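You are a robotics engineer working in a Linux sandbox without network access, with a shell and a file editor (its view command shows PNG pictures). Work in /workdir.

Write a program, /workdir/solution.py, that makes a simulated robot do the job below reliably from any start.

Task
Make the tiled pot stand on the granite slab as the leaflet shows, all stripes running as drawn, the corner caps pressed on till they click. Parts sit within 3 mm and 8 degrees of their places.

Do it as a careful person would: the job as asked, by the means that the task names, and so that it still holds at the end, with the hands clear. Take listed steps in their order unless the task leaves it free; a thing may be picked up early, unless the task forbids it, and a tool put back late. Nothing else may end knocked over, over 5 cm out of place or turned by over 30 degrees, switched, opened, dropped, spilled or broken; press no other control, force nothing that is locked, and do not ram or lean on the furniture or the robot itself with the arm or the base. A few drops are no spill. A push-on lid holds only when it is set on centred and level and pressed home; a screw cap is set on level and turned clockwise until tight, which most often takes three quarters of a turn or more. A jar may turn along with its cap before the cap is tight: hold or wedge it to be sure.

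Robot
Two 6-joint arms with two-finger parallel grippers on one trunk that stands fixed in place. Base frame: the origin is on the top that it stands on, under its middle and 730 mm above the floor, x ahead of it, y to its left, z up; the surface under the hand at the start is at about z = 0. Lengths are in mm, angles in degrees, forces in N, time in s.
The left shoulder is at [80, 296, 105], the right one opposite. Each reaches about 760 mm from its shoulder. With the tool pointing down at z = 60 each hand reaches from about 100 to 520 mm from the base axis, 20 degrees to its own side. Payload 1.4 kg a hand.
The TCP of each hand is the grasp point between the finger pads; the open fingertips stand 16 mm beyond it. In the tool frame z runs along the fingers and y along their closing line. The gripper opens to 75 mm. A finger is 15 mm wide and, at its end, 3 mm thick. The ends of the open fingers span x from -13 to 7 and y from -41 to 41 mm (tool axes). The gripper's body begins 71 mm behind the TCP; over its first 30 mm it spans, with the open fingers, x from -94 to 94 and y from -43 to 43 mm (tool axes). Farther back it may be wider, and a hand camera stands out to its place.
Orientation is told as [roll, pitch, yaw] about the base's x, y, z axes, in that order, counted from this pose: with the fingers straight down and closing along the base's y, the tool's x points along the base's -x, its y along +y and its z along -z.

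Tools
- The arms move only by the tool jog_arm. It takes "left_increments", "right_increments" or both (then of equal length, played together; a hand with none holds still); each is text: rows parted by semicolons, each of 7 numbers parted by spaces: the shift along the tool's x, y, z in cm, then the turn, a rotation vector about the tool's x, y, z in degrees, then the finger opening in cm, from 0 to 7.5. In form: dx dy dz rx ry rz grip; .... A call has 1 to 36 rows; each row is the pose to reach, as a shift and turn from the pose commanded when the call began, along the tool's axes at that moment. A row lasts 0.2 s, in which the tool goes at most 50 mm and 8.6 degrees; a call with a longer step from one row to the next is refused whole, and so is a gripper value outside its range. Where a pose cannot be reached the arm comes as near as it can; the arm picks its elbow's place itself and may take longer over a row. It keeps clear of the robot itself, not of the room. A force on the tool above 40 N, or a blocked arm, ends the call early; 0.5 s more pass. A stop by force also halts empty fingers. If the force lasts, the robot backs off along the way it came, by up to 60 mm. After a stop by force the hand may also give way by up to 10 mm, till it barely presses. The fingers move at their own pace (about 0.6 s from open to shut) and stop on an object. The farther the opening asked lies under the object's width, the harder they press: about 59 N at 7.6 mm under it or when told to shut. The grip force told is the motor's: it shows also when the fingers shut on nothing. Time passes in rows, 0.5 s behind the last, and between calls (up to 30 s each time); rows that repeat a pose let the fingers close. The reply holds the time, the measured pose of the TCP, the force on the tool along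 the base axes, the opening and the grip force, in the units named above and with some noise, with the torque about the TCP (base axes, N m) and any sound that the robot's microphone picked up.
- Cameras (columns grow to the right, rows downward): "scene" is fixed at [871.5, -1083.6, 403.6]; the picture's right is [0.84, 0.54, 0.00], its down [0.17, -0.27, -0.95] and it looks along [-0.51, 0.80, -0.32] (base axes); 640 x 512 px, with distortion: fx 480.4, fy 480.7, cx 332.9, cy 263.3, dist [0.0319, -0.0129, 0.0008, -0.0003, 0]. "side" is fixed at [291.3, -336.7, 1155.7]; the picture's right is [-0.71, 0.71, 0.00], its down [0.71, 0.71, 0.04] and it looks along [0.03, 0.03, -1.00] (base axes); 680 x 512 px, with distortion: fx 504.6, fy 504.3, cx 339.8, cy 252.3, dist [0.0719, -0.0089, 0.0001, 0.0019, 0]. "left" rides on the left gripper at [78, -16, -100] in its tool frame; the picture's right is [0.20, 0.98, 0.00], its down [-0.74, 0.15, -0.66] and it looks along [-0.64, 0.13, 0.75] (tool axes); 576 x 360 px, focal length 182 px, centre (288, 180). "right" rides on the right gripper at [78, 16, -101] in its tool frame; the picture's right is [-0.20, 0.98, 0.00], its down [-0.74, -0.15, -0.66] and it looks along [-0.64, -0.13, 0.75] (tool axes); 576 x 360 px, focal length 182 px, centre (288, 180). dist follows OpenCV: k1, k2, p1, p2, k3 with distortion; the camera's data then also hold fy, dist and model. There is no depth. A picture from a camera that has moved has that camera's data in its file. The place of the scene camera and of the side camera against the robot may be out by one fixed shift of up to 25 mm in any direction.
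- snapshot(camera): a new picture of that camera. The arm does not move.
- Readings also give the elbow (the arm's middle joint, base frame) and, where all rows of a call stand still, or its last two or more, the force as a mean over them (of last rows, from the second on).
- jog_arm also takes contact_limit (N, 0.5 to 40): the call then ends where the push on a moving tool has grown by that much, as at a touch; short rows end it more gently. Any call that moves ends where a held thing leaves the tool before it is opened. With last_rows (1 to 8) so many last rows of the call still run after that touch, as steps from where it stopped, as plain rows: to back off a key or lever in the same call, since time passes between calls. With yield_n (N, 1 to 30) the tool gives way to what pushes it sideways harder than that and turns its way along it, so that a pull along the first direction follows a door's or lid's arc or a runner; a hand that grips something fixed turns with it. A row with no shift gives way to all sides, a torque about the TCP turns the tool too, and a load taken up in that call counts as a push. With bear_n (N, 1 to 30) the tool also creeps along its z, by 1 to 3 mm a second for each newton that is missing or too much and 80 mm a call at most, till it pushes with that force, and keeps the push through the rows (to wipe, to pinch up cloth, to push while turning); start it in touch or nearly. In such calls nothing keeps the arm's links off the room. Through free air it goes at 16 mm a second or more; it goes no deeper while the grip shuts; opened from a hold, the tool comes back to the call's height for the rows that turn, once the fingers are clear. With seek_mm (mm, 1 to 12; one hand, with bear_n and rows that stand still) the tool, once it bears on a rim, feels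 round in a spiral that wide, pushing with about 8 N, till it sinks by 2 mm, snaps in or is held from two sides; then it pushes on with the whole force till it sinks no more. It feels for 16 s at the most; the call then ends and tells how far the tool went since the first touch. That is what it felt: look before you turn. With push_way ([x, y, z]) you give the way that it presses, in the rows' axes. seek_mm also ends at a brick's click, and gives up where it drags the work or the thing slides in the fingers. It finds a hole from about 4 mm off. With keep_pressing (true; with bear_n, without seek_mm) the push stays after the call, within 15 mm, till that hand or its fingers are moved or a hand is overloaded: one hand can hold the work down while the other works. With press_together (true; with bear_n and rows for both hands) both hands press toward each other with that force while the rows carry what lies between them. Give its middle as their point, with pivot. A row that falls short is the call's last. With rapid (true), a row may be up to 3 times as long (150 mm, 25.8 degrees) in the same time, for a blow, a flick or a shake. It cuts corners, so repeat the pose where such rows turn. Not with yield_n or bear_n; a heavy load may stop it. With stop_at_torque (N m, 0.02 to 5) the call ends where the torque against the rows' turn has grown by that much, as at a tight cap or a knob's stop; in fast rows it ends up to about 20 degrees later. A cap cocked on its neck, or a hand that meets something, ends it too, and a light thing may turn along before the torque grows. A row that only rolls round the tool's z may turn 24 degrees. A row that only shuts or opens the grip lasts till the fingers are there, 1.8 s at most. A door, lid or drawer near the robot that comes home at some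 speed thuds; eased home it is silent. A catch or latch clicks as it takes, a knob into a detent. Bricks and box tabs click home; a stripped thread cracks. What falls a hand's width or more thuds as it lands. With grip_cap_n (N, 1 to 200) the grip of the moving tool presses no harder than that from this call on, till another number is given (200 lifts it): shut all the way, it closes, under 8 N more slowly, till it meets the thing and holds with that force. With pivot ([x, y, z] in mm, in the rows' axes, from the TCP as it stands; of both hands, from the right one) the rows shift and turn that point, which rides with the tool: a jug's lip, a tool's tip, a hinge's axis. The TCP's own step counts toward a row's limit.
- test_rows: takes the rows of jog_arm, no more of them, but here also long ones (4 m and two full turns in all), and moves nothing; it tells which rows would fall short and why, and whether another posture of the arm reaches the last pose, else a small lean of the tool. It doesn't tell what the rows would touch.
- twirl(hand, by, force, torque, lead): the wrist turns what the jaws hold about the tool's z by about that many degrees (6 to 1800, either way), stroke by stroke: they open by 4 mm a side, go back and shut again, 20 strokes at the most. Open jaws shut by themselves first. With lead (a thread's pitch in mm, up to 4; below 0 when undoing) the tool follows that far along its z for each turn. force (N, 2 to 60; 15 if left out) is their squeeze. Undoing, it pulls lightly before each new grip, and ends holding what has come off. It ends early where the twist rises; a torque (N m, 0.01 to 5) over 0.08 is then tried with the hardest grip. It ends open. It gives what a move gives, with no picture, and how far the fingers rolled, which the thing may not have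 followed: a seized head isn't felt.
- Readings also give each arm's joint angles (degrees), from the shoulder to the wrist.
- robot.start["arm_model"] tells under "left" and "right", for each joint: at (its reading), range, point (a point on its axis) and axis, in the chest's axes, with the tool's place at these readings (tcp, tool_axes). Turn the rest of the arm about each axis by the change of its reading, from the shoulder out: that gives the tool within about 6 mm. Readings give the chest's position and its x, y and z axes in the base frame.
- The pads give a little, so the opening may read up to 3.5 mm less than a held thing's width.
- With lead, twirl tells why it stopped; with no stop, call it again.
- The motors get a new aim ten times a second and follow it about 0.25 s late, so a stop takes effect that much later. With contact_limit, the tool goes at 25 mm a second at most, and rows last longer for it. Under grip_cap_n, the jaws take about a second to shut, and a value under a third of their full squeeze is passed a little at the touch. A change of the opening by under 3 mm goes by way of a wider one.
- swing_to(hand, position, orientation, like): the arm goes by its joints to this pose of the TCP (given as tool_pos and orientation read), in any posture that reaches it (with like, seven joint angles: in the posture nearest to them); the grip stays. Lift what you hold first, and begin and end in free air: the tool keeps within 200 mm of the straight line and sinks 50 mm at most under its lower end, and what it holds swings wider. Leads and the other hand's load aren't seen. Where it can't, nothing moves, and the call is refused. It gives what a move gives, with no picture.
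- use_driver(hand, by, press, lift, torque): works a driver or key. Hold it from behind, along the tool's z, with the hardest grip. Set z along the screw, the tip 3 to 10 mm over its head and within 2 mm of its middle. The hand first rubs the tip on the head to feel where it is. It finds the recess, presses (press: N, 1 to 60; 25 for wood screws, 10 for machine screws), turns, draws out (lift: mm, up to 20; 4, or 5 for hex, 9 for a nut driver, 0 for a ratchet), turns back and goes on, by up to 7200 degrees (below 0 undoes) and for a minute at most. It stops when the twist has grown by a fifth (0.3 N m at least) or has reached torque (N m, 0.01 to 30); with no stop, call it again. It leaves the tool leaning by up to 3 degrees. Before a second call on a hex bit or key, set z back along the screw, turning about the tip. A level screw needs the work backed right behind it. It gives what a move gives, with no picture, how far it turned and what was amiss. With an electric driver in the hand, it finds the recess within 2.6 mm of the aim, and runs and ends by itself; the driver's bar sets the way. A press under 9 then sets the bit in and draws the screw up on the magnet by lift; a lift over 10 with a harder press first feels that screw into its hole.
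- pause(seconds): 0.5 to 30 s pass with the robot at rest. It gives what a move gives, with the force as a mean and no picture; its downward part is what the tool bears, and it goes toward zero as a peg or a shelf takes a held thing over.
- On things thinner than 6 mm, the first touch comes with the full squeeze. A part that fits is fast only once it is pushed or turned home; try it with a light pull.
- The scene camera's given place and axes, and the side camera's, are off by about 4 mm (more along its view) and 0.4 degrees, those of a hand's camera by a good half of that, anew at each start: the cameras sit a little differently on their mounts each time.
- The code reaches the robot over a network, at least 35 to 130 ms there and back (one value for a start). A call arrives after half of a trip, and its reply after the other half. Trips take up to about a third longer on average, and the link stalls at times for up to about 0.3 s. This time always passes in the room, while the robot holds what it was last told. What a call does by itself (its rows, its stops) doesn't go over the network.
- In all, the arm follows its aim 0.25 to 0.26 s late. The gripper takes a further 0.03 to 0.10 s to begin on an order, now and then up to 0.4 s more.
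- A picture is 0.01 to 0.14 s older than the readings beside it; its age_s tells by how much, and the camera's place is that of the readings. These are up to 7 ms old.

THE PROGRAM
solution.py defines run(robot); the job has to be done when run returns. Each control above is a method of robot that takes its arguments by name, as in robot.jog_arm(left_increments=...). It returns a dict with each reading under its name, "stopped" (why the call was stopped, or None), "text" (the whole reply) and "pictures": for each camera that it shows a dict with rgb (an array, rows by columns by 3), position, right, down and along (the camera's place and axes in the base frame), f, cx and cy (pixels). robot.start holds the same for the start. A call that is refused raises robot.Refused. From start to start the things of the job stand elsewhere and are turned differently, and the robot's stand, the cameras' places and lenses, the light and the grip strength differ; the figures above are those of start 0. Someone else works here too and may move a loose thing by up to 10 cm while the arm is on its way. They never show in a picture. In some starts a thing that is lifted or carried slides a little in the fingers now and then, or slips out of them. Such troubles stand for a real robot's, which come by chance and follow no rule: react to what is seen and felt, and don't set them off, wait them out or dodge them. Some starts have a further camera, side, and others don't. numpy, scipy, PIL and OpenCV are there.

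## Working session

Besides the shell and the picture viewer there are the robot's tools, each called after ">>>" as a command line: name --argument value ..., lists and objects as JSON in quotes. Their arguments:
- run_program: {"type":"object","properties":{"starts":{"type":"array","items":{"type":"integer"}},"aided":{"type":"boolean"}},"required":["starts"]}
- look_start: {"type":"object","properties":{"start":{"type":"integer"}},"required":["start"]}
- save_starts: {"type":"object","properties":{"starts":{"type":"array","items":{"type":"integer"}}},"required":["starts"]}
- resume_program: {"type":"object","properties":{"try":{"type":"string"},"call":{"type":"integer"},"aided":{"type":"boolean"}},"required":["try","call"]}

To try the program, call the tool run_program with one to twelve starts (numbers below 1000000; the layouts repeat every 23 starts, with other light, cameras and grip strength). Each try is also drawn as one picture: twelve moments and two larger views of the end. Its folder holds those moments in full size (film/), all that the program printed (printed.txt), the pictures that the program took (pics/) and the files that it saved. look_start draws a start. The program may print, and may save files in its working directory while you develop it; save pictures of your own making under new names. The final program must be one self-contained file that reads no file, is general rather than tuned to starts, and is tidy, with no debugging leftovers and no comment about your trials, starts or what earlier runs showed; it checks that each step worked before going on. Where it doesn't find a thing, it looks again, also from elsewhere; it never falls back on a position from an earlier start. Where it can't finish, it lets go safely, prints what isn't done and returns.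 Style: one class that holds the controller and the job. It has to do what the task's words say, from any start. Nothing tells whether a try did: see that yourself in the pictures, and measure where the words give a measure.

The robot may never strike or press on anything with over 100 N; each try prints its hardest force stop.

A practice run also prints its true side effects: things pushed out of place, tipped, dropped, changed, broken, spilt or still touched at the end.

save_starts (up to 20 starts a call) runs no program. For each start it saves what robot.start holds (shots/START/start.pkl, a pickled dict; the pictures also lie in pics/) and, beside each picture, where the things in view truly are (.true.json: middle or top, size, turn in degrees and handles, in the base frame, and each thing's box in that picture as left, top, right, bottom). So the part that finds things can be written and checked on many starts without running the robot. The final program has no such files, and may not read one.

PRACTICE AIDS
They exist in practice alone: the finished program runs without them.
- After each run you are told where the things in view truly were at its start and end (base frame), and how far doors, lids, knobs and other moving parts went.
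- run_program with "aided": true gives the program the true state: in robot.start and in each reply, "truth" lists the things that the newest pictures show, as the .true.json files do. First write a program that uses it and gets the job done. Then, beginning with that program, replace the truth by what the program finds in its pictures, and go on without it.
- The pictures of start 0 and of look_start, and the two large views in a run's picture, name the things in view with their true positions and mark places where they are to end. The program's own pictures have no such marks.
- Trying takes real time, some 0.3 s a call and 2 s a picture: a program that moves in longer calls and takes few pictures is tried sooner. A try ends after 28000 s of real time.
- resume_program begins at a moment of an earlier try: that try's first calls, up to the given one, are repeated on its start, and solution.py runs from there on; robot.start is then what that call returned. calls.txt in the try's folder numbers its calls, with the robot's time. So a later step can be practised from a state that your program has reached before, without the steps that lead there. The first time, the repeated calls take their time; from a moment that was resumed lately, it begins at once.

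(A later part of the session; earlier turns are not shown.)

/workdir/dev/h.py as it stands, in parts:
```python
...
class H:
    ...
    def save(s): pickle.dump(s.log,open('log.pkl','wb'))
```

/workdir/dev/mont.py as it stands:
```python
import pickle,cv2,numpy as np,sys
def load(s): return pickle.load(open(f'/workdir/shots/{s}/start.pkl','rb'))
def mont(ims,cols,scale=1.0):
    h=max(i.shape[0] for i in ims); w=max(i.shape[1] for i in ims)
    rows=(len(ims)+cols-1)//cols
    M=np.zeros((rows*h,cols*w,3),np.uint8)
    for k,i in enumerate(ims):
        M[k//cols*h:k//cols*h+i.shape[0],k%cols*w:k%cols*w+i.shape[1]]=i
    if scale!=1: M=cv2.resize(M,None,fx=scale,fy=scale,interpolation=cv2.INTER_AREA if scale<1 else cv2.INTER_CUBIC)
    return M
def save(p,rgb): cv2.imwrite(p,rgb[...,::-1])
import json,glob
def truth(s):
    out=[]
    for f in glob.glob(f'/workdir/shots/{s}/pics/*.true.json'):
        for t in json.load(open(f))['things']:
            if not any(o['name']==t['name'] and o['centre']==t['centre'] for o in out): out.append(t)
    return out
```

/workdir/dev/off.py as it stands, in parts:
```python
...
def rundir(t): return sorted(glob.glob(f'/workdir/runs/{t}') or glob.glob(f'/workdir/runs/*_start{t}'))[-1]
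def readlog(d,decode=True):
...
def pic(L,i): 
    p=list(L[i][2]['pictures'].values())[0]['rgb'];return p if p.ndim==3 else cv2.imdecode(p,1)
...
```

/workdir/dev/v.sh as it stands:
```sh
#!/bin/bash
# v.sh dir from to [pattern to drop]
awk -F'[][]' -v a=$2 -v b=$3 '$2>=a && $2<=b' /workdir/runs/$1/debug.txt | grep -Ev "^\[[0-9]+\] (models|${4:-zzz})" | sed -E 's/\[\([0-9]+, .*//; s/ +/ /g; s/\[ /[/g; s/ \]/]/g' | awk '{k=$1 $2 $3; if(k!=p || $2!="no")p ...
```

>>> run_program --starts '[148,151,152,153,160,171,174,175,176,183,142,145]'

```text
start 148: the program ran to its end; ended at 876 s after 374 calls; force stops 0; side effects: none; picture: runs/022_start148/film.png
truly, at the start (base frame, mm): granite slab middle [336.0, 58.0, 12.0], turned -91.0 degrees; brown centre tile middle [395.0, 511.0, 6.0], turned 118.0 degrees; grey striped tile middle [129.0, 94.0, 6.0], turned -37.0 degrees; grey striped tile middle [136.0, 232.0, 6.0], turned -178.0 degrees; grey striped tile middle [534.0, 288.0, 6.0], turned -30.0 degrees; grey striped tile middle [256.0, 239.0, 6.0], turned 160.0 degrees; cream striped tile middle [351.0, 297.0, 6.0], turned -62.0 degrees; cream striped tile middle [184.0, 422.0, 6.0], turned 73.0 degrees; cream striped tile middle [449.0, 297.0, 6.0], turned -153.0 degrees; cream striped tile middle [176.0, 315.0, 6.0], turned -178.0 degrees; walnut edge strip middle [39.0, -181.0, 6.0], turned 7.0 degrees; walnut edge strip middle [198.0, -364.0, 6.0], turned -14.0 degrees; walnut edge strip middle [338.0, -283.0, 6.0], turned -113.0 degrees; walnut edge strip middle [379.0, -132.0, 6.0], turned 164.0 degrees; brass corner cap middle [104.0, -117.0, 6.0], turned -10.0 degrees; brass corner cap middle [249.0, -276.0, 6.0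], turned -81.0 degrees
truly, at the end (base frame, mm): granite slab middle [336.0, 58.0, 12.0], turned -91.0 degrees; brown centre tile middle [395.0, 511.0, 6.0], turned 118.0 degrees; grey striped tile middle [129.0, 94.0, 6.0], turned -37.0 degrees; grey striped tile middle [136.0, 232.0, 6.0], turned -178.0 degrees; grey striped tile middle [534.0, 288.0, 6.0], turned -30.0 degrees; grey striped tile middle [256.0, 239.0, 6.0], turned 160.0 degrees; cream striped tile middle [351.0, 297.0, 6.0], turned -62.0 degrees; cream striped tile middle [184.0, 422.0, 6.0], turned 73.0 degrees; cream striped tile middle [449.0, 297.0, 6.0], turned -153.0 degrees; cream striped tile middle [176.0, 315.0, 6.0], turned -178.0 degrees; walnut edge strip middle [39.0, -181.0, 6.0], turned 7.0 degrees; walnut edge strip middle [198.0, -364.0, 6.0], turned -14.0 degrees; walnut edge strip middle [338.0, -283.0, 6.0], turned -113.0 degrees; walnut edge strip middle [379.0, -132.0, 6.0], turned 164.0 degrees; brass corner cap middle [425.0, -32.0, 23.0], turned 78.0 degrees; brass corner cap middle [246.0, -30.0, 23.0], turned 79.0 degrees
Stopped: one corner cap could not be found or put in its place
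Not done: 2 x corner cap not in place
Not done: 4 x edge strip not in place
Not done: 1 x centre tile not in place
Not done: 4 x grey tile not in place
Not done: 4 x cream tile not in place

start 151: the program ran to its end; ended at 1003 s after 502 calls; force stops 0; side effects: none; picture: runs/022_start151/film.png
truly, at the start (base frame, mm): granite slab middle [330.0, -150.0, 12.0], turned -90.0 degrees; brown centre tile middle [301.0, 173.0, 6.0], turned 90.0 degrees; grey striped tile middle [134.0, 191.0, 6.0], turned 103.0 degrees; grey striped tile middle [492.0, -105.0, 6.0], turned -164.0 degrees; grey striped tile middle [218.0, 106.0, 6.0], turned 139.0 degrees; grey striped tile middle [126.0, -27.0, 6.0], turned -48.0 degrees; cream striped tile middle [424.0, 281.0, 6.0], turned 32.0 degrees; cream striped tile middle [398.0, 104.0, 6.0], turned -28.0 degrees; cream striped tile middle [171.0, -132.0, 6.0], turned -52.0 degrees; cream striped tile middle [405.0, 15.0, 6.0], turned -19.0 degrees; walnut edge strip middle [426.0, -302.0, 6.0], turned -173.0 degrees; walnut edge strip middle [257.0, -380.0, 6.0], turned -155.0 degrees; walnut edge strip middle [203.0, -516.0, 6.0], turned -171.0 degrees; walnut edge strip middle [461.0, -512.0, 6.0], turned -91.0 degrees; brass corner cap middle [139.0, -325.0, 6.0], turned -93.0 degrees; brass corner cap middle [183.0, -231.0, 6.0], turned 23.0 degrees
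truly, at the end (base frame, mm): granite slab middle [330.0, -150.0, 12.0], turned -90.0 degrees; brown centre tile middle [330.0, -150.0, 22.0], turned 0.0 degrees; grey striped tile middle [382.0, -151.0, 22.0], turned 90.0 degrees; grey striped tile middle [330.0, -98.0, 22.0], turned -179.0 degrees; grey striped tile middle [331.0, -203.0, 22.0], turned 180.0 degrees; grey striped tile middle [278.0, -150.0, 22.0], turned -90.0 degrees; cream striped tile middle [278.0, -98.0, 22.0], turned -90.0 degrees; cream striped tile middle [382.0, -98.0, 22.0], turned 0.0 degrees; cream striped tile middle [278.0, -202.0, 22.0], turned -179.0 degrees; cream striped tile middle [382.0, -202.0, 22.0], turned -90.0 degrees; walnut edge strip middle [330.0, -240.0, 22.0], turned 180.0 degrees; walnut edge strip middle [240.0, -151.0, 22.0], turned -90.0 degrees; walnut edge strip middle [330.0, -60.0, 22.0], turned 180.0 degrees; walnut edge strip middle [420.0, -150.0, 22.0], turned 90.0 degrees; brass corner cap middle [420.0, -240.0, 22.0], turned 78.0 degrees; brass corner cap middle [241.0, -240.0, 22.0], turned -37.0 degrees

start 152: the program ran to its end; ended at 845 s after 344 calls; force stops 0; side effects: none; picture: runs/022_start152/film.png
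truly, at the start (base frame, mm): granite slab middle [330.0, 150.0, 12.0], turned -90.0 degrees; brown centre tile middle [359.0, 359.0, 6.0], turned -60.0 degrees; grey striped tile middle [187.0, 433.0, 6.0], turned -121.0 degrees; grey striped tile middle [442.0, 307.0, 6.0], turned -138.0 degrees; grey striped tile middle [350.0, 456.0, 6.0], turned 54.0 degrees; grey striped tile middle [333.0, 547.0, 6.0], turned 174.0 degrees; cream striped tile middle [169.0, 524.0, 6.0], turned 77.0 degrees; cream striped tile middle [188.0, 332.0, 6.0], turned -66.0 degrees; cream striped tile middle [456.0, 477.0, 6.0], turned 43.0 degrees; cream striped tile middle [485.0, 154.0, 6.0], turned 113.0 degrees; walnut edge strip middle [138.0, 78.0, 6.0], turned 59.0 degrees; walnut edge strip middle [297.0, -267.0, 6.0], turned 22.0 degrees; walnut edge strip middle [523.0, -120.0, 6.0], turned -5.0 degrees; walnut edge strip middle [261.0, -169.0, 6.0], turned -28.0 degrees; brass corner cap middle [112.0, 178.0, 6.0], turned -28.0 degrees; brass corner cap middle [356.0, -68.0, 6.0], turned -134.0 degrees
truly, at the end (base frame, mm): granite slab middle [330.0, 150.0, 12.0], turned -90.0 degrees; brown centre tile middle [359.0, 359.0, 6.0], turned -60.0 degrees; grey striped tile middle [187.0, 433.0, 6.0], turned -121.0 degrees; grey striped tile middle [442.0, 307.0, 6.0], turned -138.0 degrees; grey striped tile middle [350.0, 456.0, 6.0], turned 54.0 degrees; grey striped tile middle [333.0, 547.0, 6.0], turned 174.0 degrees; cream striped tile middle [169.0, 524.0, 6.0], turned 77.0 degrees; cream striped tile middle [188.0, 332.0, 6.0], turned -66.0 degrees; cream striped tile middle [456.0, 477.0, 6.0], turned 43.0 degrees; cream striped tile middle [485.0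, 154.0, 6.0], turned 113.0 degrees; walnut edge strip middle [138.0, 78.0, 6.0], turned 59.0 degrees; walnut edge strip middle [297.0, -267.0, 6.0], turned 22.0 degrees; walnut edge strip middle [523.0, -120.0, 6.0], turned -5.0 degrees; walnut edge strip middle [261.0, -169.0, 6.0], turned -28.0 degrees; brass corner cap middle [112.0, 178.0, 6.0], turned -28.0 degrees; brass corner cap middle [356.0, -68.0, 6.0], turned -134.0 degrees
Stopped: one corner cap could not be found or put in its place
Not done: 4 x corner cap not in place
Not done: 4 x edge strip not in place
Not done: 1 x centre tile not in place
Not done: 4 x grey tile not in place
Not done: 4 x cream tile not in place

start 153: the program ran to its end; ended at 887 s after 416 calls; force stops 0; side effects: none; picture: runs/022_start153/film.png
truly, at the start (base frame, mm): granite slab middle [343.0, -11.0, 12.0], turned 177.0 degrees; brown centre tile middle [157.0, 52.0, 6.0], turned -102.0 degrees; grey striped tile middle [294.0, 186.0, 6.0], turned 23.0 degrees; grey striped tile middle [324.0, 435.0, 6.0], turned -88.0 degrees; grey striped tile middle [505.0, 326.0, 6.0], turned 16.0 degrees; grey striped tile middle [158.0, 425.0, 6.0], turned -34.0 degrees; cream striped tile middle [285.0, 263.0, 6.0], turned 165.0 degrees; cream striped tile middle [27.0, 121.0, 6.0], turned 144.0 degrees; cream striped tile middle [418.0, 201.0, 6.0], turned 109.0 degrees; cream striped tile middle [176.0, 262.0, 6.0], turned 105.0 degrees; walnut edge strip middle [292.0, -144.0, 6.0], turned 2.0 degrees; walnut edge strip middle [369.0, -216.0, 6.0], turned 1.0 degrees; walnut edge strip middle [461.0, -335.0, 6.0], turned -175.0 degrees; walnut edge strip middle [225.0, -369.0, 6.0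], turned 123.0 degrees; brass corner cap middle [145.0, -75.0, 6.0], turned -94.0 degrees; brass corner cap middle [178.0, -141.0, 6.0], turned 165.0 degrees
truly, at the end (base frame, mm): granite slab middle [356.0, 37.0, 12.0], turned 177.0 degrees; brown centre tile middle [157.0, 52.0, 6.0], turned -102.0 degrees; grey striped tile middle [294.0, 186.0, 6.0], turned 23.0 degrees; grey striped tile middle [324.0, 435.0, 6.0], turned -88.0 degrees; grey striped tile middle [505.0, 326.0, 6.0], turned 16.0 degrees; grey striped tile middle [158.0, 425.0, 6.0], turned -34.0 degrees; cream striped tile middle [285.0, 263.0, 6.0], turned 165.0 degrees; cream striped tile middle [27.0, 121.0, 6.0], turned 144.0 degrees; cream striped tile middle [418.0, 201.0, 6.0], turned 109.0 degrees; cream striped tile middle [176.0, 262.0, 6.0], turned 105.0 degrees; walnut edge strip middle [292.0, -144.0, 6.0], turned 2.0 degrees; walnut edge strip middle [369.0, -216.0, 6.0], turned 1.0 degrees; walnut edge strip middle [461.0, -335.0, 6.0], turned -175.0 degrees; walnut edge strip middle [225.0, -369.0, 6.0], turned 123.0 degrees; brass corner cap middle [441.0, -56.0, 23.0], turned -86.0 degrees; brass corner cap middle [262.0, -48.0, 22.0], turned 123.0 degrees
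Stopped: one corner cap could not be found or put in its place
Not done: 1 x corner cap not in place
Not done: 4 x edge strip not in place
Not done: 1 x centre tile not in place
Not done: 4 x grey tile not in place
Not done: 4 x cream tile not in place

start 160: the program ran to its end; ended at 1825 s after 660 calls; force stops 0; side effects: none; picture: runs/022_start160/film.png
truly, at the start (base frame, mm): granite slab middle [323.0, -141.0, 12.0], turned -86.0 degrees; brown centre tile middle [317.0, 245.0, 6.0], turned -79.0 degrees; grey striped tile middle [240.0, 126.0, 6.0], turned -38.0 degrees; grey striped tile middle [488.0, 193.0, 6.0], turned 102.0 degrees; grey striped tile middle [162.0, 232.0, 6.0], turned 84.0 degrees; grey striped tile middle [405.0, 68.0, 6.0], turned -54.0 degrees; cream striped tile middle [182.0, 34.0, 6.0], turned 54.0 degrees; cream striped tile middle [265.0, 31.0, 6.0], turned 13.0 degrees; cream striped tile middle [157.0, -65.0, 6.0], turned -133.0 degrees; cream striped tile middle [106.0, -149.0, 6.0], turned 106.0 degrees; walnut edge strip middle [324.0, -307.0, 6.0], turned -169.0 degrees; walnut edge strip middle [149.0, -574.0, 6.0], turned -150.0 degrees; walnut edge strip middle [464.0, -252.0, 6.0], turned 84.0 degrees; walnut edge strip middle [426.0, -489.0, 6.0], turned 171.0 degrees; brass corner cap middle [460.0, -123.0, 6.0], turned -4.0 degrees; brass corner cap middle [175.0, -260.0, 6.0], turned 88.0 degrees
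truly, at the end (base frame, mm): granite slab middle [323.0, -141.0, 12.0], turned -86.0 degrees; brown centre tile middle [324.0, -140.0, 22.0], turned -176.0 degrees; grey striped tile middle [320.0, -89.0, 22.0], turned 4.0 degrees; grey striped tile middle [272.0, -144.0, 22.0], turned 94.0 degrees; grey striped tile middle [327.0, -193.0, 22.0], turned -176.0 degrees; grey striped tile middle [376.0, -137.0, 22.0], turned -86.0 degrees; cream striped tile middle [378.0, -190.0, 22.0], turned -86.0 degrees; cream striped tile middle [372.0, -86.0, 22.0], turned -177.0 degrees; cream striped tile middle [274.0, -196.0, 22.0], turned -176.0 degrees; cream striped tile middle [269.0, -92.0, 22.0], turned 94.0 degrees; walnut edge strip middle [233.0, -146.0, 22.0], turned -86.0 degrees; walnut edge strip middle [413.0, -135.0, 22.0], turned 94.0 degrees; walnut edge strip middle [317.0, -52.0, 22.0], turned 4.0 degrees; walnut edge strip middle [329.0, -230.0, 22.0], turned -177.0 degrees; brass corner cap middle [228.0, -57.0, 23.0], turned 48.0 degrees; brass corner cap middle [240.0, -236.0, 22.0], turned 129.0 degrees

start 171: the program ran to its end; ended at 940 s after 481 calls; force stops 0; side effects: none; picture: runs/022_start171/film.png
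truly, at the start (base frame, mm): granite slab middle [336.0, 58.0, 12.0], turned -91.0 degrees; brown centre tile middle [395.0, 511.0, 6.0], turned 118.0 degrees; grey striped tile middle [129.0, 94.0, 6.0], turned -37.0 degrees; grey striped tile middle [136.0, 232.0, 6.0], turned -178.0 degrees; grey striped tile middle [534.0, 288.0, 6.0], turned -30.0 degrees; grey striped tile middle [256.0, 239.0, 6.0], turned 160.0 degrees; cream striped tile middle [351.0, 297.0, 6.0], turned -62.0 degrees; cream striped tile middle [184.0, 422.0, 6.0], turned 73.0 degrees; cream striped tile middle [449.0, 297.0, 6.0], turned -153.0 degrees; cream striped tile middle [176.0, 315.0, 6.0], turned -178.0 degrees; walnut edge strip middle [39.0, -181.0, 6.0], turned 7.0 degrees; walnut edge strip middle [198.0, -364.0, 6.0], turned -14.0 degrees; walnut edge strip middle [338.0, -283.0, 6.0], turned -113.0 degrees; walnut edge strip middle [379.0, -132.0, 6.0], turned 164.0 degrees; brass corner cap middle [104.0, -117.0, 6.0], turned -10.0 degrees; brass corner cap middle [249.0, -276.0, 6.0], turned -81.0 degrees
truly, at the end (base frame, mm): granite slab middle [336.0, 58.0, 12.0], turned -91.0 degrees; brown centre tile middle [336.0, 59.0, 22.0], turned 89.0 degrees; grey striped tile middle [336.0, 110.0, 22.0], turned -1.0 degrees; grey striped tile middle [335.0, 7.0, 22.0], turned 179.0 degrees; grey striped tile middle [387.0, 57.0, 22.0], turned -91.0 degrees; grey striped tile middle [283.0, 59.0, 22.0], turned 89.0 degrees; cream striped tile middle [388.0, 110.0, 22.0], turned 180.0 degrees; cream striped tile middle [284.0, 111.0, 22.0], turned -91.0 degrees; cream striped tile middle [387.0, 6.0, 22.0], turned 89.0 degrees; cream striped tile middle [283.0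, 7.0, 22.0], turned 179.0 degrees; walnut edge strip middle [246.0, 59.0, 22.0], turned -91.0 degrees; walnut edge strip middle [337.0, 148.0, 22.0], turned 179.0 degrees; walnut edge strip middle [334.0, -31.0, 22.0], turned 179.0 degrees; walnut edge strip middle [425.0, 57.0, 22.0], turned -91.0 degrees; brass corner cap middle [424.0, -32.0, 22.0], turned -19.0 degrees; brass corner cap middle [245.0, -30.0, 22.0], turned 78.0 degrees

start 174: the program ran to its end; ended at 1019 s after 508 calls; force stops 0; side effects: none; picture: runs/022_start174/film.png
truly, at the start (base frame, mm): granite slab middle [330.0, -150.0, 12.0], turned -90.0 degrees; brown centre tile middle [301.0, 173.0, 6.0], turned 90.0 degrees; grey striped tile middle [134.0, 191.0, 6.0], turned 103.0 degrees; grey striped tile middle [492.0, -105.0, 6.0], turned -164.0 degrees; grey striped tile middle [218.0, 106.0, 6.0], turned 139.0 degrees; grey striped tile middle [126.0, -27.0, 6.0], turned -48.0 degrees; cream striped tile middle [424.0, 281.0, 6.0], turned 32.0 degrees; cream striped tile middle [398.0, 104.0, 6.0], turned -28.0 degrees; cream striped tile middle [171.0, -132.0, 6.0], turned -52.0 degrees; cream striped tile middle [405.0, 15.0, 6.0], turned -19.0 degrees; walnut edge strip middle [426.0, -302.0, 6.0], turned -173.0 degrees; walnut edge strip middle [257.0, -380.0, 6.0], turned -155.0 degrees; walnut edge strip middle [203.0, -516.0, 6.0], turned -171.0 degrees; walnut edge strip middle [461.0, -512.0, 6.0], turned -91.0 degrees; brass corner cap middle [139.0, -325.0, 6.0], turned -93.0 degrees; brass corner cap middle [183.0, -231.0, 6.0], turned 23.0 degrees
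truly, at the end (base frame, mm): granite slab middle [330.0, -150.0, 12.0], turned -90.0 degrees; brown centre tile middle [330.0, -150.0, 22.0], turned 0.0 degrees; grey striped tile middle [278.0, -150.0, 22.0], turned -90.0 degrees; grey striped tile middle [382.0, -150.0, 22.0], turned -90.0 degrees; grey striped tile middle [330.0, -98.0, 22.0], turned 180.0 degrees; grey striped tile middle [330.0, -202.0, 22.0], turned 0.0 degrees; cream striped tile middle [278.0, -98.0, 22.0], turned -90.0 degrees; cream striped tile middle [382.0, -98.0, 22.0], turned 0.0 degrees; cream striped tile middle [278.0, -202.0, 22.0], turned 180.0 degrees; cream striped tile middle [382.0, -202.0, 22.0], turned -90.0 degrees; walnut edge strip middle [330.0, -61.0, 22.0], turned -180.0 degrees; walnut edge strip middle [330.0, -240.0, 22.0], turned -180.0 degrees; walnut edge strip middle [419.0, -151.0, 22.0], turned -90.0 degrees; walnut edge strip middle [241.0, -150.0, 22.0], turned 90.0 degrees; brass corner cap middle [420.0, -240.0, 22.0], turned 76.0 degrees; brass corner cap middle [240.0, -240.0, 23.0], turned -37.0 degrees

start 175: the program ran to its end; ended at 939 s after 460 calls; force stops 0; side effects: none; picture: runs/022_start175/film.png
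truly, at the start (base frame, mm): granite slab middle [330.0, 150.0, 12.0], turned -90.0 degrees; brown centre tile middle [359.0, 359.0, 6.0], turned -60.0 degrees; grey striped tile middle [187.0, 433.0, 6.0], turned -121.0 degrees; grey striped tile middle [442.0, 307.0, 6.0], turned -138.0 degrees; grey striped tile middle [350.0, 456.0, 6.0], turned 54.0 degrees; grey striped tile middle [333.0, 547.0, 6.0], turned 174.0 degrees; cream striped tile middle [169.0, 524.0, 6.0], turned 77.0 degrees; cream striped tile middle [188.0, 332.0, 6.0], turned -66.0 degrees; cream striped tile middle [456.0, 477.0, 6.0], turned 43.0 degrees; cream striped tile middle [485.0, 154.0, 6.0], turned 113.0 degrees; walnut edge strip middle [138.0, 78.0, 6.0], turned 59.0 degrees; walnut edge strip middle [297.0, -267.0, 6.0], turned 22.0 degrees; walnut edge strip middle [523.0, -120.0, 6.0], turned -5.0 degrees; walnut edge strip middle [261.0, -169.0, 6.0], turned -28.0 degrees; brass corner cap middle [112.0, 178.0, 6.0], turned -28.0 degrees; brass corner cap middle [356.0, -68.0, 6.0], turned -134.0 degrees
truly, at the end (base frame, mm): granite slab middle [330.0, 150.0, 12.0], turned -90.0 degrees; brown centre tile middle [330.0, 150.0, 22.0], turned -90.0 degrees; grey striped tile middle [382.0, 150.0, 22.0], turned 90.0 degrees; grey striped tile middle [330.0, 98.0, 22.0], turned 180.0 degrees; grey striped tile middle [330.0, 202.0, 22.0], turned 0.0 degrees; grey striped tile middle [278.0, 150.0, 22.0], turned 90.0 degrees; cream striped tile middle [278.0, 202.0, 22.0], turned 90.0 degrees; cream striped tile middle [382.0, 202.0, 22.0], turned 0.0 degrees; cream striped tile middle [278.0, 98.0, 22.0], turned 0.0 degrees; cream striped tile middle [382.0, 98.0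, 22.0], turned 90.0 degrees; walnut edge strip middle [241.0, 151.0, 22.0], turned 90.0 degrees; walnut edge strip middle [419.0, 151.0, 22.0], turned -90.0 degrees; walnut edge strip middle [330.0, 61.0, 22.0], turned 0.0 degrees; walnut edge strip middle [330.0, 239.0, 22.0], turned 0.0 degrees; brass corner cap middle [420.0, 240.0, 23.0], turned -69.0 degrees; brass corner cap middle [241.0, 239.0, 22.0], turned 17.0 degrees

start 176: the program ran to its end; ended at 2107 s after 528 calls; force stops 0; side effects: none; picture: runs/022_start176/film.png
truly, at the start (base frame, mm): granite slab middle [343.0, -11.0, 12.0], turned 177.0 degrees; brown centre tile middle [157.0, 52.0, 6.0], turned -102.0 degrees; grey striped tile middle [294.0, 186.0, 6.0], turned 23.0 degrees; grey striped tile middle [324.0, 435.0, 6.0], turned -88.0 degrees; grey striped tile middle [505.0, 326.0, 6.0], turned 16.0 degrees; grey striped tile middle [158.0, 425.0, 6.0], turned -34.0 degrees; cream striped tile middle [285.0, 263.0, 6.0], turned 165.0 degrees; cream striped tile middle [27.0, 121.0, 6.0], turned 144.0 degrees; cream striped tile middle [418.0, 201.0, 6.0], turned 109.0 degrees; cream striped tile middle [176.0, 262.0, 6.0], turned 105.0 degrees; walnut edge strip middle [292.0, -144.0, 6.0], turned 2.0 degrees; walnut edge strip middle [369.0, -216.0, 6.0], turned 1.0 degrees; walnut edge strip middle [461.0, -335.0, 6.0], turned -175.0 degrees; walnut edge strip middle [225.0, -369.0, 6.0], turned 123.0 degrees; brass corner cap middle [145.0, -75.0, 6.0], turned -94.0 degrees; brass corner cap middle [178.0, -141.0, 6.0], turned 165.0 degrees
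truly, at the end (base frame, mm): granite slab middle [343.0, -11.0, 12.0], turned 177.0 degrees; brown centre tile middle [157.0, 52.0, 6.0], turned -102.0 degrees; grey striped tile middle [294.0, 186.0, 6.0], turned 23.0 degrees; grey striped tile middle [324.0, 435.0, 6.0], turned -88.0 degrees; grey striped tile middle [505.0, 326.0, 6.0], turned 16.0 degrees; grey striped tile middle [158.0, 425.0, 6.0], turned -34.0 degrees; cream striped tile middle [285.0, 263.0, 6.0], turned 165.0 degrees; cream striped tile middle [27.0, 121.0, 6.0], turned 144.0 degrees; cream striped tile middle [418.0, 201.0, 6.0], turned 109.0 degrees; cream striped tile middle [176.0, 262.0, 6.0], turned 105.0 degrees; walnut edge strip middle [432.0, -15.0, 22.0], turned 87.0 degrees; walnut edge strip middle [254.0, -8.0, 22.0], turned 87.0 degrees; walnut edge strip middle [321.0, -104.0, 36.0], turned -174.0 degrees; walnut edge strip middle [339.0, -101.0, 22.0], turned 177.0 degrees; brass corner cap middle [258.0, 82.0, 22.0], turned -92.0 degrees; brass corner cap middle [249.0, -96.0, 23.0], turned 124.0 degrees
w
    if held is None or plan.get(held.kind) != job.count(held.kind): return plain(arm, path)
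                                                                           ~~~~~^^^^^^^^^^^
  File "solution.py", line 1091, in follow
    played = self.play(arm, paced(arm.side, path, 36, 7.5))
  File "solution.py", line 1021, in play
    reply = self.read(self.robot.jog_arm(**{arm.name + "_increments": text}, **options))
                      ~~~~~~~~~~~~~~~~~~^^^^^^^^^^^^^^^^^^^^^^^^^^^^^^^^^^^^^^^^^^^^^^^
  File "solution.py", line 2205, in f
    if r.get('clock', 0) > LIMIT: raise DevLimit('dev limit')
                                  ^^^^^^^^^^^^^^^^^^^^^^^^^^^
<run_path>.DevLimit: dev limit

start 183: the program ran to its end; ended at 2104 s after 700 calls; force stops 0; side effects: none; picture: runs/022_start183/film.png
truly, at the start (base frame, mm): granite slab middle [323.0, -141.0, 12.0], turned -86.0 degrees; brown centre tile middle [317.0, 245.0, 6.0], turned -79.0 degrees; grey striped tile middle [240.0, 126.0, 6.0], turned -38.0 degrees; grey striped tile middle [488.0, 193.0, 6.0], turned 102.0 degrees; grey striped tile middle [162.0, 232.0, 6.0], turned 84.0 degrees; grey striped tile middle [405.0, 68.0, 6.0], turned -54.0 degrees; cream striped tile middle [182.0, 34.0, 6.0], turned 54.0 degrees; cream striped tile middle [265.0, 31.0, 6.0], turned 13.0 degrees; cream striped tile middle [157.0, -65.0, 6.0], turned -133.0 degrees; cream striped tile middle [106.0, -149.0, 6.0], turned 106.0 degrees; walnut edge strip middle [324.0, -307.0, 6.0], turned -169.0 degrees; walnut edge strip middle [149.0, -574.0, 6.0], turned -150.0 degrees; walnut edge strip middle [464.0, -252.0, 6.0], turned 84.0 degrees; walnut edge strip middle [426.0, -489.0, 6.0], turned 171.0 degrees; brass corner cap middle [460.0, -123.0, 6.0], turned -4.0 degrees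; brass corner cap middle [175.0, -260.0, 6.0], turned 88.0 degrees
truly, at the end (base frame, mm): granite slab middle [323.0, -141.0, 12.0], turned -86.0 degrees; brown centre tile middle [317.0, 245.0, 6.0], turned -79.0 degrees; grey striped tile middle [240.0, 126.0, 6.0], turned -38.0 degrees; grey striped tile middle [488.0, 193.0, 6.0], turned 102.0 degrees; grey striped tile middle [162.0, 232.0, 6.0], turned 84.0 degrees; grey striped tile middle [405.0, 68.0, 6.0], turned -54.0 degrees; cream striped tile middle [182.0, 34.0, 6.0], turned 54.0 degrees; cream striped tile middle [265.0, 31.0, 6.0], turned 13.0 degrees; cream striped tile middle [157.0, -65.0, 6.0], turned -133.0 degrees; cream striped tile middle [106.0, -149.0, 6.0], turned 106.0 degrees; walnut edge strip middle [234.0, -147.0, 22.0], turned -86.0 degrees; walnut edge strip middle [329.0, -231.0, 22.0], turned 4.0 degrees; walnut edge strip middle [413.0, -135.0, 22.0], turned 94.0 degrees; walnut edge strip middle [288.0, -71.0, 33.0], turned -161.0 degrees; brass corner cap middle [418.0, -225.0, 23.0], turned 8.0 degrees; brass corner cap middle [240.0, -236.0, 23.0], turned 13.0 degrees
w
    if held is None or plan.get(held.kind) != job.count(held.kind): return plain(arm, path)
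                                                                           ~~~~~^^^^^^^^^^^
  File "solution.py", line 1091, in follow
    played = self.play(arm, paced(arm.side, path, 36, 7.5))
  File "solution.py", line 1021, in play
    reply = self.read(self.robot.jog_arm(**{arm.name + "_increments": text}, **options))
                      ~~~~~~~~~~~~~~~~~~^^^^^^^^^^^^^^^^^^^^^^^^^^^^^^^^^^^^^^^^^^^^^^^
  File "solution.py", line 2205, in f
    if r.get('clock', 0) > LIMIT: raise DevLimit('dev limit')
                                  ^^^^^^^^^^^^^^^^^^^^^^^^^^^
<run_path>.DevLimit: dev limit

start 142: the program ran to its end; ended at 916 s after 445 calls; force stops 0; side effects: none; picture: runs/022_start142/film.png
truly, at the start (base frame, mm): granite slab middle [295.0, -52.0, 12.0], turned -1.0 degrees; brown centre tile middle [317.0, 137.0, 6.0], turned -49.0 degrees; grey striped tile middle [229.0, 205.0, 6.0], turned -29.0 degrees; grey striped tile middle [345.0, 359.0, 6.0], turned 161.0 degrees; grey striped tile middle [437.0, 270.0, 6.0], turned -11.0 degrees; grey striped tile middle [346.0, 274.0, 6.0], turned 138.0 degrees; cream striped tile middle [95.0, 80.0, 6.0], turned 48.0 degrees; cream striped tile middle [169.0, 320.0, 6.0], turned 138.0 degrees; cream striped tile middle [466.0, -50.0, 6.0], turned 4.0 degrees; cream striped tile middle [423.0, 152.0, 6.0], turned 134.0 degrees; walnut edge strip middle [323.0, -230.0, 6.0], turned 11.0 degrees; walnut edge strip middle [305.0, -330.0, 6.0], turned -180.0 degrees; walnut edge strip middle [306.0, -499.0, 6.0], turned -68.0 degrees; walnut edge strip middle [495.0, -367.0, 6.0], turned -37.0 degrees; brass corner cap middle [480.0, -158.0, 6.0], turned -139.0 degrees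; brass corner cap middle [487.0, -207.0, 6.0], turned -36.0 degrees
truly, at the end (base frame, mm): granite slab middle [295.0, -52.0, 12.0], turned -1.0 degrees; brown centre tile middle [296.0, -51.0, 22.0], turned -91.0 degrees; grey striped tile middle [297.0, 1.0, 22.0], turned -1.0 degrees; grey striped tile middle [347.0, -53.0, 22.0], turned 89.0 degrees; grey striped tile middle [294.0, -104.0, 22.0], turned 179.0 degrees; grey striped tile middle [243.0, -51.0, 22.0], turned 89.0 degrees; cream striped tile middle [242.0, -102.0, 22.0], turned -1.0 degrees; cream striped tile middle [244.0, 1.0, 22.0], turned 89.0 degrees; cream striped tile middle [346.0, -104.0, 22.0], turned 89.0 degrees; cream striped tile middle [348.0, -1.0, 22.0], turned 179.0 degrees; walnut edge strip middle [205.0, -50.0, 22.0], turned 89.0 degrees; walnut edge strip middle [293.0, -141.0, 22.0], turned 179.0 degrees; walnut edge strip middle [297.0, 38.0, 22.0], turned -1.0 degrees; walnut edge strip middle [384.0, -53.0, 22.0], turned 89.0 degrees; brass corner cap middle [207.0, 39.0, 22.0], turned -91.0 degrees; brass corner cap middle [386.0, 36.0, 22.0], turned 5.0 degrees

start 145: the program ran to its end; ended at 2101 s after 703 calls; force stops 0; side effects: none; picture: runs/022_start145/film.png
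truly, at the start (base frame, mm): granite slab middle [310.0, -39.0, 12.0], turned -95.0 degrees; brown centre tile middle [209.0, 347.0, 6.0], turned -43.0 degrees; grey striped tile middle [366.0, 242.0, 6.0], turned -39.0 degrees; grey striped tile middle [410.0, 121.0, 6.0], turned 66.0 degrees; grey striped tile middle [516.0, 239.0, 6.0], turned 123.0 degrees; grey striped tile middle [257.0, 176.0, 6.0], turned -28.0 degrees; cream striped tile middle [137.0, 89.0, 6.0], turned -9.0 degrees; cream striped tile middle [535.0, 373.0, 6.0], turned 142.0 degrees; cream striped tile middle [236.0, 262.0, 6.0], turned 142.0 degrees; cream striped tile middle [474.0, 18.0, 6.0], turned -22.0 degrees; walnut edge strip middle [41.0, -149.0, 6.0], turned 55.0 degrees; walnut edge strip middle [253.0, -265.0, 6.0], turned 178.0 degrees; walnut edge strip middle [417.0, -415.0, 6.0], turned -100.0 degrees; walnut edge strip middle [148.0, -352.0, 6.0], turned -89.0 degrees; brass corner cap middle [209.0, -211.0, 6.0], turned 178.0 degrees; brass corner cap middle [437.0, -179.0, 6.0], turned -18.0 degrees
truly, at the end (base frame, mm): granite slab middle [310.0, -39.0, 12.0], turned -95.0 degrees; brown centre tile middle [338.0, 72.0, 20.0], turned -5.0 degrees; grey striped tile middle [366.0, 242.0, 6.0], turned -39.0 degrees; grey striped tile middle [410.0, 121.0, 6.0], turned 66.0 degrees; grey striped tile middle [516.0, 239.0, 6.0], turned 123.0 degrees; grey striped tile middle [257.0, 176.0, 6.0], turned -28.0 degrees; cream striped tile middle [137.0, 89.0, 6.0], turned -9.0 degrees; cream striped tile middle [535.0, 373.0, 6.0], turned 142.0 degrees; cream striped tile middle [236.0, 262.0, 6.0], turned 142.0 degrees; cream striped tile middle [474.0,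 18.0, 6.0], turned -22.0 degrees; walnut edge strip middle [400.0, -47.0, 22.0], turned 85.0 degrees; walnut edge strip middle [319.0, 50.0, 22.0], turned 175.0 degrees; walnut edge strip middle [222.0, -30.0, 22.0], turned -95.0 degrees; walnut edge strip middle [303.0, -128.0, 22.0], turned -5.0 degrees; brass corner cap middle [391.0, -136.0, 22.0], turned 90.0 degrees; brass corner cap middle [408.0, 42.0, 22.0], turned -27.0 degrees
w
    if held is None or plan.get(held.kind) != job.count(held.kind): return plain(arm, path)
                                                                           ~~~~~^^^^^^^^^^^
  File "solution.py", line 1091, in follow
    played = self.play(arm, paced(arm.side, path, 36, 7.5))
  File "solution.py", line 1021, in play
    reply = self.read(self.robot.jog_arm(**{arm.name + "_increments": text}, **options))
                      ~~~~~~~~~~~~~~~~~~^^^^^^^^^^^^^^^^^^^^^^^^^^^^^^^^^^^^^^^^^^^^^^^
  File "solution.py", line 2205, in f
    if r.get('clock', 0) > LIMIT: raise DevLimit('dev limit')
                                  ^^^^^^^^^^^^^^^^^^^^^^^^^^^
<run_path>.DevLimit: dev limit
```

```bash
cd /workdir/dev; for d in ../runs/022_*; do echo "== ${d##*/} $(grep -E "INJECT|cpu" $d/debug.txt | sed -E 's/ +/ /g; s/INJECT //' | tr '\n' ';')"; done; cat shw.py
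```

```text
== 022_start142 [199] strip 3 [47.2 40.95 49.32];[323] grey 3 [62.92 44.48 51.21];[390] cream 2 [-103.86 -5.53 49.7 ];[445] cpu 178.63 rss 543;
== 022_start145 [71] cap 0 [-119.7 88.52 49.51];[209] strip 0 [-89.5 -0. 48. ];[347] centre 0 [65.55 -9.58 49.17];[703] cpu 595.93 rss 468;
== 022_start148 [101] cap 2 [-86.6 79.56 48.3 ];[374] cpu 101.64 rss 438;
== 022_start151 [189] strip 2 [ 0. 89.5 48. ];[262] centre 0 [ 0. 0. 48.];[367] grey 3 [51.05 11.01 48.02];[419] cream 1 [-30.89 71.86 47.87];[502] cpu 147.76 rss 551;
== 022_start152 [74] cap 0 [-89.5 -89.5 48. ];[344] cpu 119.52 rss 577;
== 022_start153 [323] cap 3 [ 16.11 -35.98 48.9 ];[416] cpu 188.51 rss 454;
== 022_start160 [196] strip 3 [90.34 -6.77 48.18];[490] grey 1 [-14.44 119.26 45.13];[614] cream 2 [32.42 3.25 49.19];[660] cpu 537.31 rss 579;
== 022_start171 [137] cap 3 [-51.68 -36.99 51.68];[194] strip 1 [ 18.19 -136.39 54.54];[358] grey 3 [ -4.56 -42.96 48.3 ];[403] cream 1 [-52. -52. 48.];[481] cpu 139.05 rss 437;
== 022_start174 [146] strip 0 [ -52.33 -101.59 50.94];[260] centre 0 [10.32 47.14 47.64];[290] grey 0 [-69.81 27.71 49.34];[408] cream 1 [-30.81 71.71 47.75];[508] cpu 175.24 rss 548;
== 022_start175 [151] strip 0 [ 3.12 -99.22 48.36];[256] centre 0 [-0. 0. 48.];[283] grey 0 [-44.06 93.92 49.85];[420] cream 3 [ 79.27 -41.52 48.78];[460] cpu 160.05 rss 560;
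== 022_start176 [257] strip 3 [-75.98 30.21 90.85];[528] cpu 1049.32 rss 453;
== 022_start183 [86] cap 1 [-80.61 84.77 48.3 ];[563] strip 2 [-8.85 88.57 53.35];[700] cpu 693.13 rss 581;
from off import *
import off; off.debug=lambda *a:0
# shw.py run:call,call ... -> pictures with the known parts drawn in
ims=[]
for a in sys.argv[1:]:
    t,c=a.split(':');d=rundir(t if '_' in t else f'*_start{t}')
    for j,i,v in at_calls(d,[int(x) for x in c.split(',')]):
        im=np.clip(v.image*1.2,0,255).astype(np.uint8).copy()
        for p in j.parts+j.on_slab():
            px=project(carry(inverse(v.camera)@p.pose,outline(p.kind)+(0,0,11)))
            for u in px: cv2.circle(im,tuple(np.round(u).astype(int)),1,(255,0,0),-1)
        cv2.putText(im,f'{t}:{i} {v.q.round(0)}',(2,14),0,.5,(0,255,0));ims.append(im)
save('a.png',mont(ims,min(3,len(ims))))
```

```bash
cd /workdir/dev; for s in 148 152 153; do n=$(grep INJECT ../runs/022_start$s/debug.txt | head -1 | sed -E 's/^\[([0-9]+)\].*/\1/'); echo "== $s"; ./v.sh 022_start$s $n $((n+45)) 'descend|slab \[|follow' | head -32; done
```

```text
== 148
[101] INJECT cap 2 [-86.6 79.56 48.3]
[104] LOST cap 9.90 [242.3 149.7 77.7]
[108] choose cap left [299.15 110.75] tilt 12.00 -94.80
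[114] part cap [-0.14 -1.31 -0.09 -0.09 0.7 -0.] z 15.67 1.00 0.99
[116] part cap [2.09 -0.09 -1.51 0.87 0.36 -0.] z 14.17 1.00 1.00
[116] pick miss [-2.55 1.89 4.44] [-0.6 0.5 5.4]
[118] part cap [0.27 -0.03 -0.13 -0.27 0.07 0.] z 14.04 1.00 1.00
[118] pick miss [0.9 -1.24 -1.18] [-0.8 -0.3 6.4]
[119] closed 17.70
[120] spot [270. 330.]
[122] held [-0.19 0.14 -0.15 -0.01 -0.48 0.01] 1.00 [0.28 -0.59 -5.37 0.01 13.11 -0.01] 0.71 1.00
[124] opened 25.80 [-0.21 0.27 0.1]
[125] choose cap left [268.04 329.89] tilt 12.00 3.31
[127] part cap [-1.64 2.05 -0.68 0.04 -0.14 0.] z -0.68 0.98 0.99
[129] part cap [0.95 -0.51 -0.06 0.01 -0. -0.] z -0.74 0.94 0.86
[129] pick miss [-2.43 0.1 -1.89] [0.7 -0.8 0.2]
[131] part cap [0.33 0.22 -0.13 0.02 0.02 -0.] z -0.86 0.98 0.86
[131] pick miss [0.23 0.46 0.47] [0.3 -0.2 0.5]
[132] closed 17.60
[135] held [-0.1 0.18 0.23 0.03 -0.12 -0.02] 0.95 [-0.49 -0.62 -4.55 0.03 13.81 -0.01] 0.73 1.00
[135] MISS cap 6 [0.97 3.35 32.8 0.68 -0.81 0.62] [-2.8 0.6 -1.6]
[137] held [-0.04 0.04 0.25 0.01 -0.13 -0.01] 0.86 [-0.67 -0.67 -4.25 -0.03 14.21 0.01] 0.86 1.00
[137] MISS cap 2 [-1.31 0.68 14.76 0.01 -0.32 0.11] [0.2 0.9 -0.6]
[139] held [0.04 0.05 0.18 -0.03 -0.12 0.03] 0.95 [-0.6 -0.62 -4.26 -0.03 14.06 0.01] 0.77 1.00
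[139] MISS cap 2 [-1.15 -0.25 6.55 0.26 0.04 -0.02] [0.5 0.3 8.6]
[141] held [0.02 0.01 0.17 -0.02 -0.11 0.01] 0.77 [-0.51 -0.66 -4.45 -0.01 14.17 0.] 0.82 1.00
[141] MISS cap 2 [2.02 -0.14 12.33 -0.03 -0.44 -0.1] [0.4 0.7 0.4]
[143] held [0.03 -0.02 0.15 -0.01 0.11 0.01] 0.86 [-0.78 -0.64 -4.11 -0.02 14.32 0.01] 0.73 1.00
[143] MISS cap 2 [1. 0.61 6.57 0.14 -0.02 0.05] [0.9 0.1 9.9]
[144] stopped left None []
[145] held [-0. -0.01 0.24 -0.02 -0.12 0.01] 0.95 [-0.48 -0.69 -4.47 -0.02 14.19 0.] 0.82 1.00
[145] MISS cap 2 [2.34 0.49 6.59 0.01 -3.11 0.02] [-2. 0.5 6.2]
== 152
[74] INJECT cap 0 [-89.5 -89.5 48.]
[76] LOST cap 9.60 [237.8 49.8 69.6]
[79] choose cap left [240.97 19.23] tilt 0.00 3.68
[84] part cap [-0.44 -0.81 -0.45 -0.17 0.07 0.] z -0.45 0.96 1.00
[86] part cap [0.84 0.39 -0.05 0.06 -0.05 -0.] z -0.50 0.98 1.00
[86] pick miss [-0.97 -0.99 0.47] [0.9 0.4 0.1]
[87] closed 17.80
[90] held [-0.11 -0.01 0.79 0.03 0.04 0.] 0.86 [10.28 -0.82 -3.27 -0.19 -24.98 0.03] 0.87 1.00
[90] MISS cap 6 [0.83 -3.19 30.91 0.62 0.09 -0.81] [0.8 -0.2 -0.7]
[92] held [-0.02 -0.01 0.76 0.05 0.02 -0.] 0.88 [10.36 -0.82 -3.24 -0.19 -25.1 0.03] 1.00 1.00
[92] MISS cap 2 [-0.34 0.56 11.12 0.18 0.32 0.22] [-0.3 -0.1 0.2]
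[94] held [-0.11 0.02 0.84 0.04 0.07 -0.] 1.00 [10.24 -0.74 -2.99 -0.19 -25.23 0.03] 0.91 1.00
[94] MISS cap 2 [-0.8 -1.02 6.93 0.23 0.17 0.01] [1.4 -0.4 14.6]
[96] held [0.01 -0.08 0.71 0.04 0.12 0.] 0.83 [10.49 -0.99 -3.61 -0.17 -24.29 0.03] 0.96 1.00
[96] MISS cap 2 [-0.73 -0.48 10.26 0.3 0.12 0.04] [-0.1 0. 1.]
[98] held [-0.09 -0.01 0.74 0.04 0.19 -0.] 1.00 [10.34 -0.78 -3.1 -0.19 -25.3 0.03] 0.96 1.00
[98] MISS cap 2 [0.38 -1.29 7.02 0.12 0.27 -0.02] [0. -0.9 13.8]
[99] stopped left None []
[100] held [-0.09 -0.03 0.78 0.02 0.14 -0.] 1.00 [10.39 -0.84 -3.2 -0.2 -25.3 0.03] 1.00 1.00
[100] MISS cap 2 [0.39 -1.3 7.1 -0.42 1.48 0.51] [-0.3 0.3 5.9]
[104] held [0.11 -0.04 0.64 0.07 0.16 -0.] 0.83 [10.76 -1.25 -4.24 -0.07 -23.23 0.02] 0.71 1.00
[104] MISS cap 2 [1.91 -0.72 10.7 -0.09 -0.03 0.41] [0.6 1.1 0.7]
[106] held [-0.14 0.03 0.79 0.03 0.21 -0.] 0.95 [10.28 -0.76 -3.1 -0.19 -25.17 0.03] 0.96 1.00
[106] MISS cap 2 [-0.32 -1.28 7. 0.02 0.06 -0.13] [-0.2 -0.5 14.2]
[109] held [0.01 -0.02 0.42 -0.01 0.21 0.] 1.00 [10.58 -0.75 -3.85 -0.18 -24.7 0.03] 0.87 0.95
[109] MISS cap 6 [-0.9 -1.62 31.88 0.48 -0.03 0.09] [-1.9 -0.1 -1.3]
[111] held [0.09 -0.07 0.59 0.05 0.09 0.] 0.87 [10.62 -1.15 -4.09 -0.14 -23.59 0.03] 0.83 1.00
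[111] MISS cap 2 [-0.02 0.72 12.58 -0.15 0.1 0.3] [0.2 0.1 0.6]
[113] held [-0.13 0.04 0.74 -0. 0.2 -0.] 1.00 [10.32 -0.73 -3.15 -0.19 -25.18 0.03] 0.91 1.00
[113] MISS cap 2 [1.74 -0.14 6.84 0.61 -0.26 -0.29] [1.4 -0.6 10.4]
[115] held [0.09 -0.09 0.53 0.03 0.34 0.] 0.88 [10.45 -1.14 -4. -0.09 -23.13 0.02] 0.83 1.00
[115] MISS cap 2 [1.27 -0.18 10.5 -0.16 0.04 0.06] [-0.2 -0.5 0.6]
== 153
[323] INJECT cap 3 [16.11 -35.98 48.9]
[325] LOST cap 9.60 [413.1 73.2 72.4]
[328] choose cap left [364.88 69.97] tilt 22.00 -88.61
[331] part cap [-9. -3.49 -3.15 -2.89 1.3 0.] z 13.49 1.00 1.00
[333] part cap [-0.1 -1.63 -0.85 -0.25 -0.88 0.] z 12.72 1.00 1.00
[333] pick miss [-1.72 -0.2 4.79] [-1.2 0.4 4.3]
[335] part cap [0.01 -0.06 -0.64 -0.08 -0.57 -0.] z 12.08 1.00 1.00
[335] pick miss [-0.04 0.16 4.92] [-0.1 0.7 6.6]
[337] part cap [-0.02 0.15 -0.07 -0.04 0.31 -0.] z 12.01 1.00 1.00
[337] pick miss [2.31 0.59 4.89] [-0.3 1.4 8.4]
[339] part cap [-0.24 -0. -0.09 -0.01 0.23 0.] z 11.92 0.98 1.00
[339] pick miss [0.4 -0.13 5.39] [-1.5 0.7 7.3]
[339] choose cap left [370.23 60.74] tilt 22.00 -86.45
[342] part cap [4.24 -0.12 0. 0.16 -0.64 -0.] z 11.91 1.00 1.00
[344] part cap [-0.22 -0.72 0.62 0.02 -0.96 -0.] z 12.56 1.00 1.00
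[344] pick miss [-0.46 0.8 1.14] [-0.1 0.5 3.8]
[346] part cap [-0.12 0.12 -0.12 -0. 0.93 0.] z 12.43 0.98 1.00
[346] pick miss [1.24 -0.59 1.25] [0.3 -0.3 3.4]
[348] part cap [0.42 -0.2 -0.19 -0.21 -1.04 -0.] z 12.26 1.00 1.00
[348] pick miss [-0.44 0.8 1.09] [-0.9 0.9 5.9]
[349] closed 17.90
[350] spot [210. 390.]
[352] held [0.16 0.72 -0.44 -0.05 0.06 0.08] 1.00 [0.59 0.64 -1.13 -0.11 0.14 0.09] 1.00 1.00
[354] opened 26.20 [-2.08 -2.39 0.96]
[355] choose cap left [207.64 388.11] tilt 22.00 10.32
[357] part cap [0.91 4.42 -1.97 -0.17 -0.11 0.] z -1.97 1.00 1.00
[359] part cap [-1.94 -1.15 -0. 0.02 -0.08 0.] z -1.97 1.00 1.00
[359] pick miss [0.47 2.2 -0.1] [-1.2 -0.2 0.2]
[360] closed 18.00
[363] held [-0.07 0.49 0.99 -0.02 -0.44 0.03] 1.00 [-1.63 0.85 3.71 -0.06 -1.78 0.04] 1.00 1.00
[363] slab sought None
[367] held [-0.1 0.48 0.99 -0.01 -0.46 0.02] 1.00 [-1.6 0.79 3.65 -0.05 -1.79 0.04] 1.00 1.00
```

```bash
cd /workdir/dev; cat > t84.py <<'E'
from off import *
ims=[]
for s,calls in (('148',(114,116,129,135)),('152',(84,86,90,94)),('153',(331,333,359,363))):
    L=readlog(rundir('022_start'+s),False)
    for i in calls:
        im=cv2.resize(pic(L,i)[140:240,235:345],None,fx=3,fy=3,interpolation=cv2.INTER_CUBIC);cv2.putText(im,f'{s}:{i}',(2,14),0,.5,(0,255,0));ims.append(im)
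save('a.png',mont(ims,4))
E
python3 t84.py;  ./v.sh 022_start153 60 322 'descend|slab \[|follow|part |held|closed|opened' | awk 'NR%1==0' | cut -c1-110 | sed -n 1,200p | grep -E "choose|heard|LOST|sought|search|shove|JUDGE|no " | head -60
```

```text
[89] choose cap right [170.83 -159.33] tilt 0.00 2.70
[106] heard snap 1
[110] JUDGE cap [-0.14 -0.14 -0.34 -0.06 -0.04 -0.] 0.98 1.00 True
[110] choose cap left [114.47 130.3] tilt 0.00 3.43
[120] slab sought None
[122] slab sought None
[124] slab sought None
[127] slab sought None
[129] slab sought None
[131] slab sought None
[133] slab sought None
[135] slab sought None
[137] slab sought None
[140] slab sought None
[142] slab sought None
[144] slab sought None
[154] choose cap left [221.13 407.19] tilt 0.00 4.47
[156] choose cap left [209.2 181.59] tilt 0.00 4.51
[164] slab sought None
[166] slab sought None
[168] slab sought None
[171] slab sought None
[173] slab sought None
[175] slab sought None
[177] slab sought None
[179] slab sought None
[181] slab sought None
[184] slab sought None
[186] slab sought None
[188] slab sought None
[195] choose cap right [136.87 -94.61] tilt 12.00 5.30
[213] heard snap 2
[216] JUDGE cap [0.17 0.93 -0.19 -0.03 -0.13 0.] 0.98 1.00 True
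[216] choose cap left [223.85 408.25] tilt 0.00 7.05
[220] choose cap left [209.4 181.14] tilt 0.00 6.08
[228] slab sought None
[230] slab sought None
[233] slab sought None
[235] slab sought None
[238] slab sought None
[241] slab sought None
[243] slab sought None
[245] slab sought None
[248] slab sought None
[250] slab sought None
[253] slab sought (array([60.89, -16.12, -1.04, -0.28, -1.05, 0.24]), np.int64(445), np.float64(1.0), 
[261] choose cap left [218.77 409.4] tilt 0.00 8.32
[263] choose cap left [209.7 210.04] tilt 0.00 8.33
[271] slab sought None
[280] heard snap 3
[282] JUDGE cap [-0.1 0.48 -0.13 0.07 0.01 -0.] 0.81 1.00 True
[282] choose cap left [308.2 408.21] tilt 22.00 8.97
[284] choose cap left [92.18 81.22] tilt 22.00 9.20
[286] choose cap left [163.54 -43.81] tilt 22.00 9.25
[288] choose cap left [194.48 -106.86] tilt 22.00 9.56
[288] shove cap right [194.48 -106.86] [4.32 47.81 0.] 0.00 [-3.65 -20.68 2.5]
[292] choose cap left [266.37 -60.35] tilt 22.00 10.55
[296] choose cap right [424.6 -165.06] tilt 0.00 53.36
[311] choose cap left [148.93 -90.06] tilt 22.00 10.41
[315] choose cap left [176.12 -47.98] tilt 22.00 9.29
```

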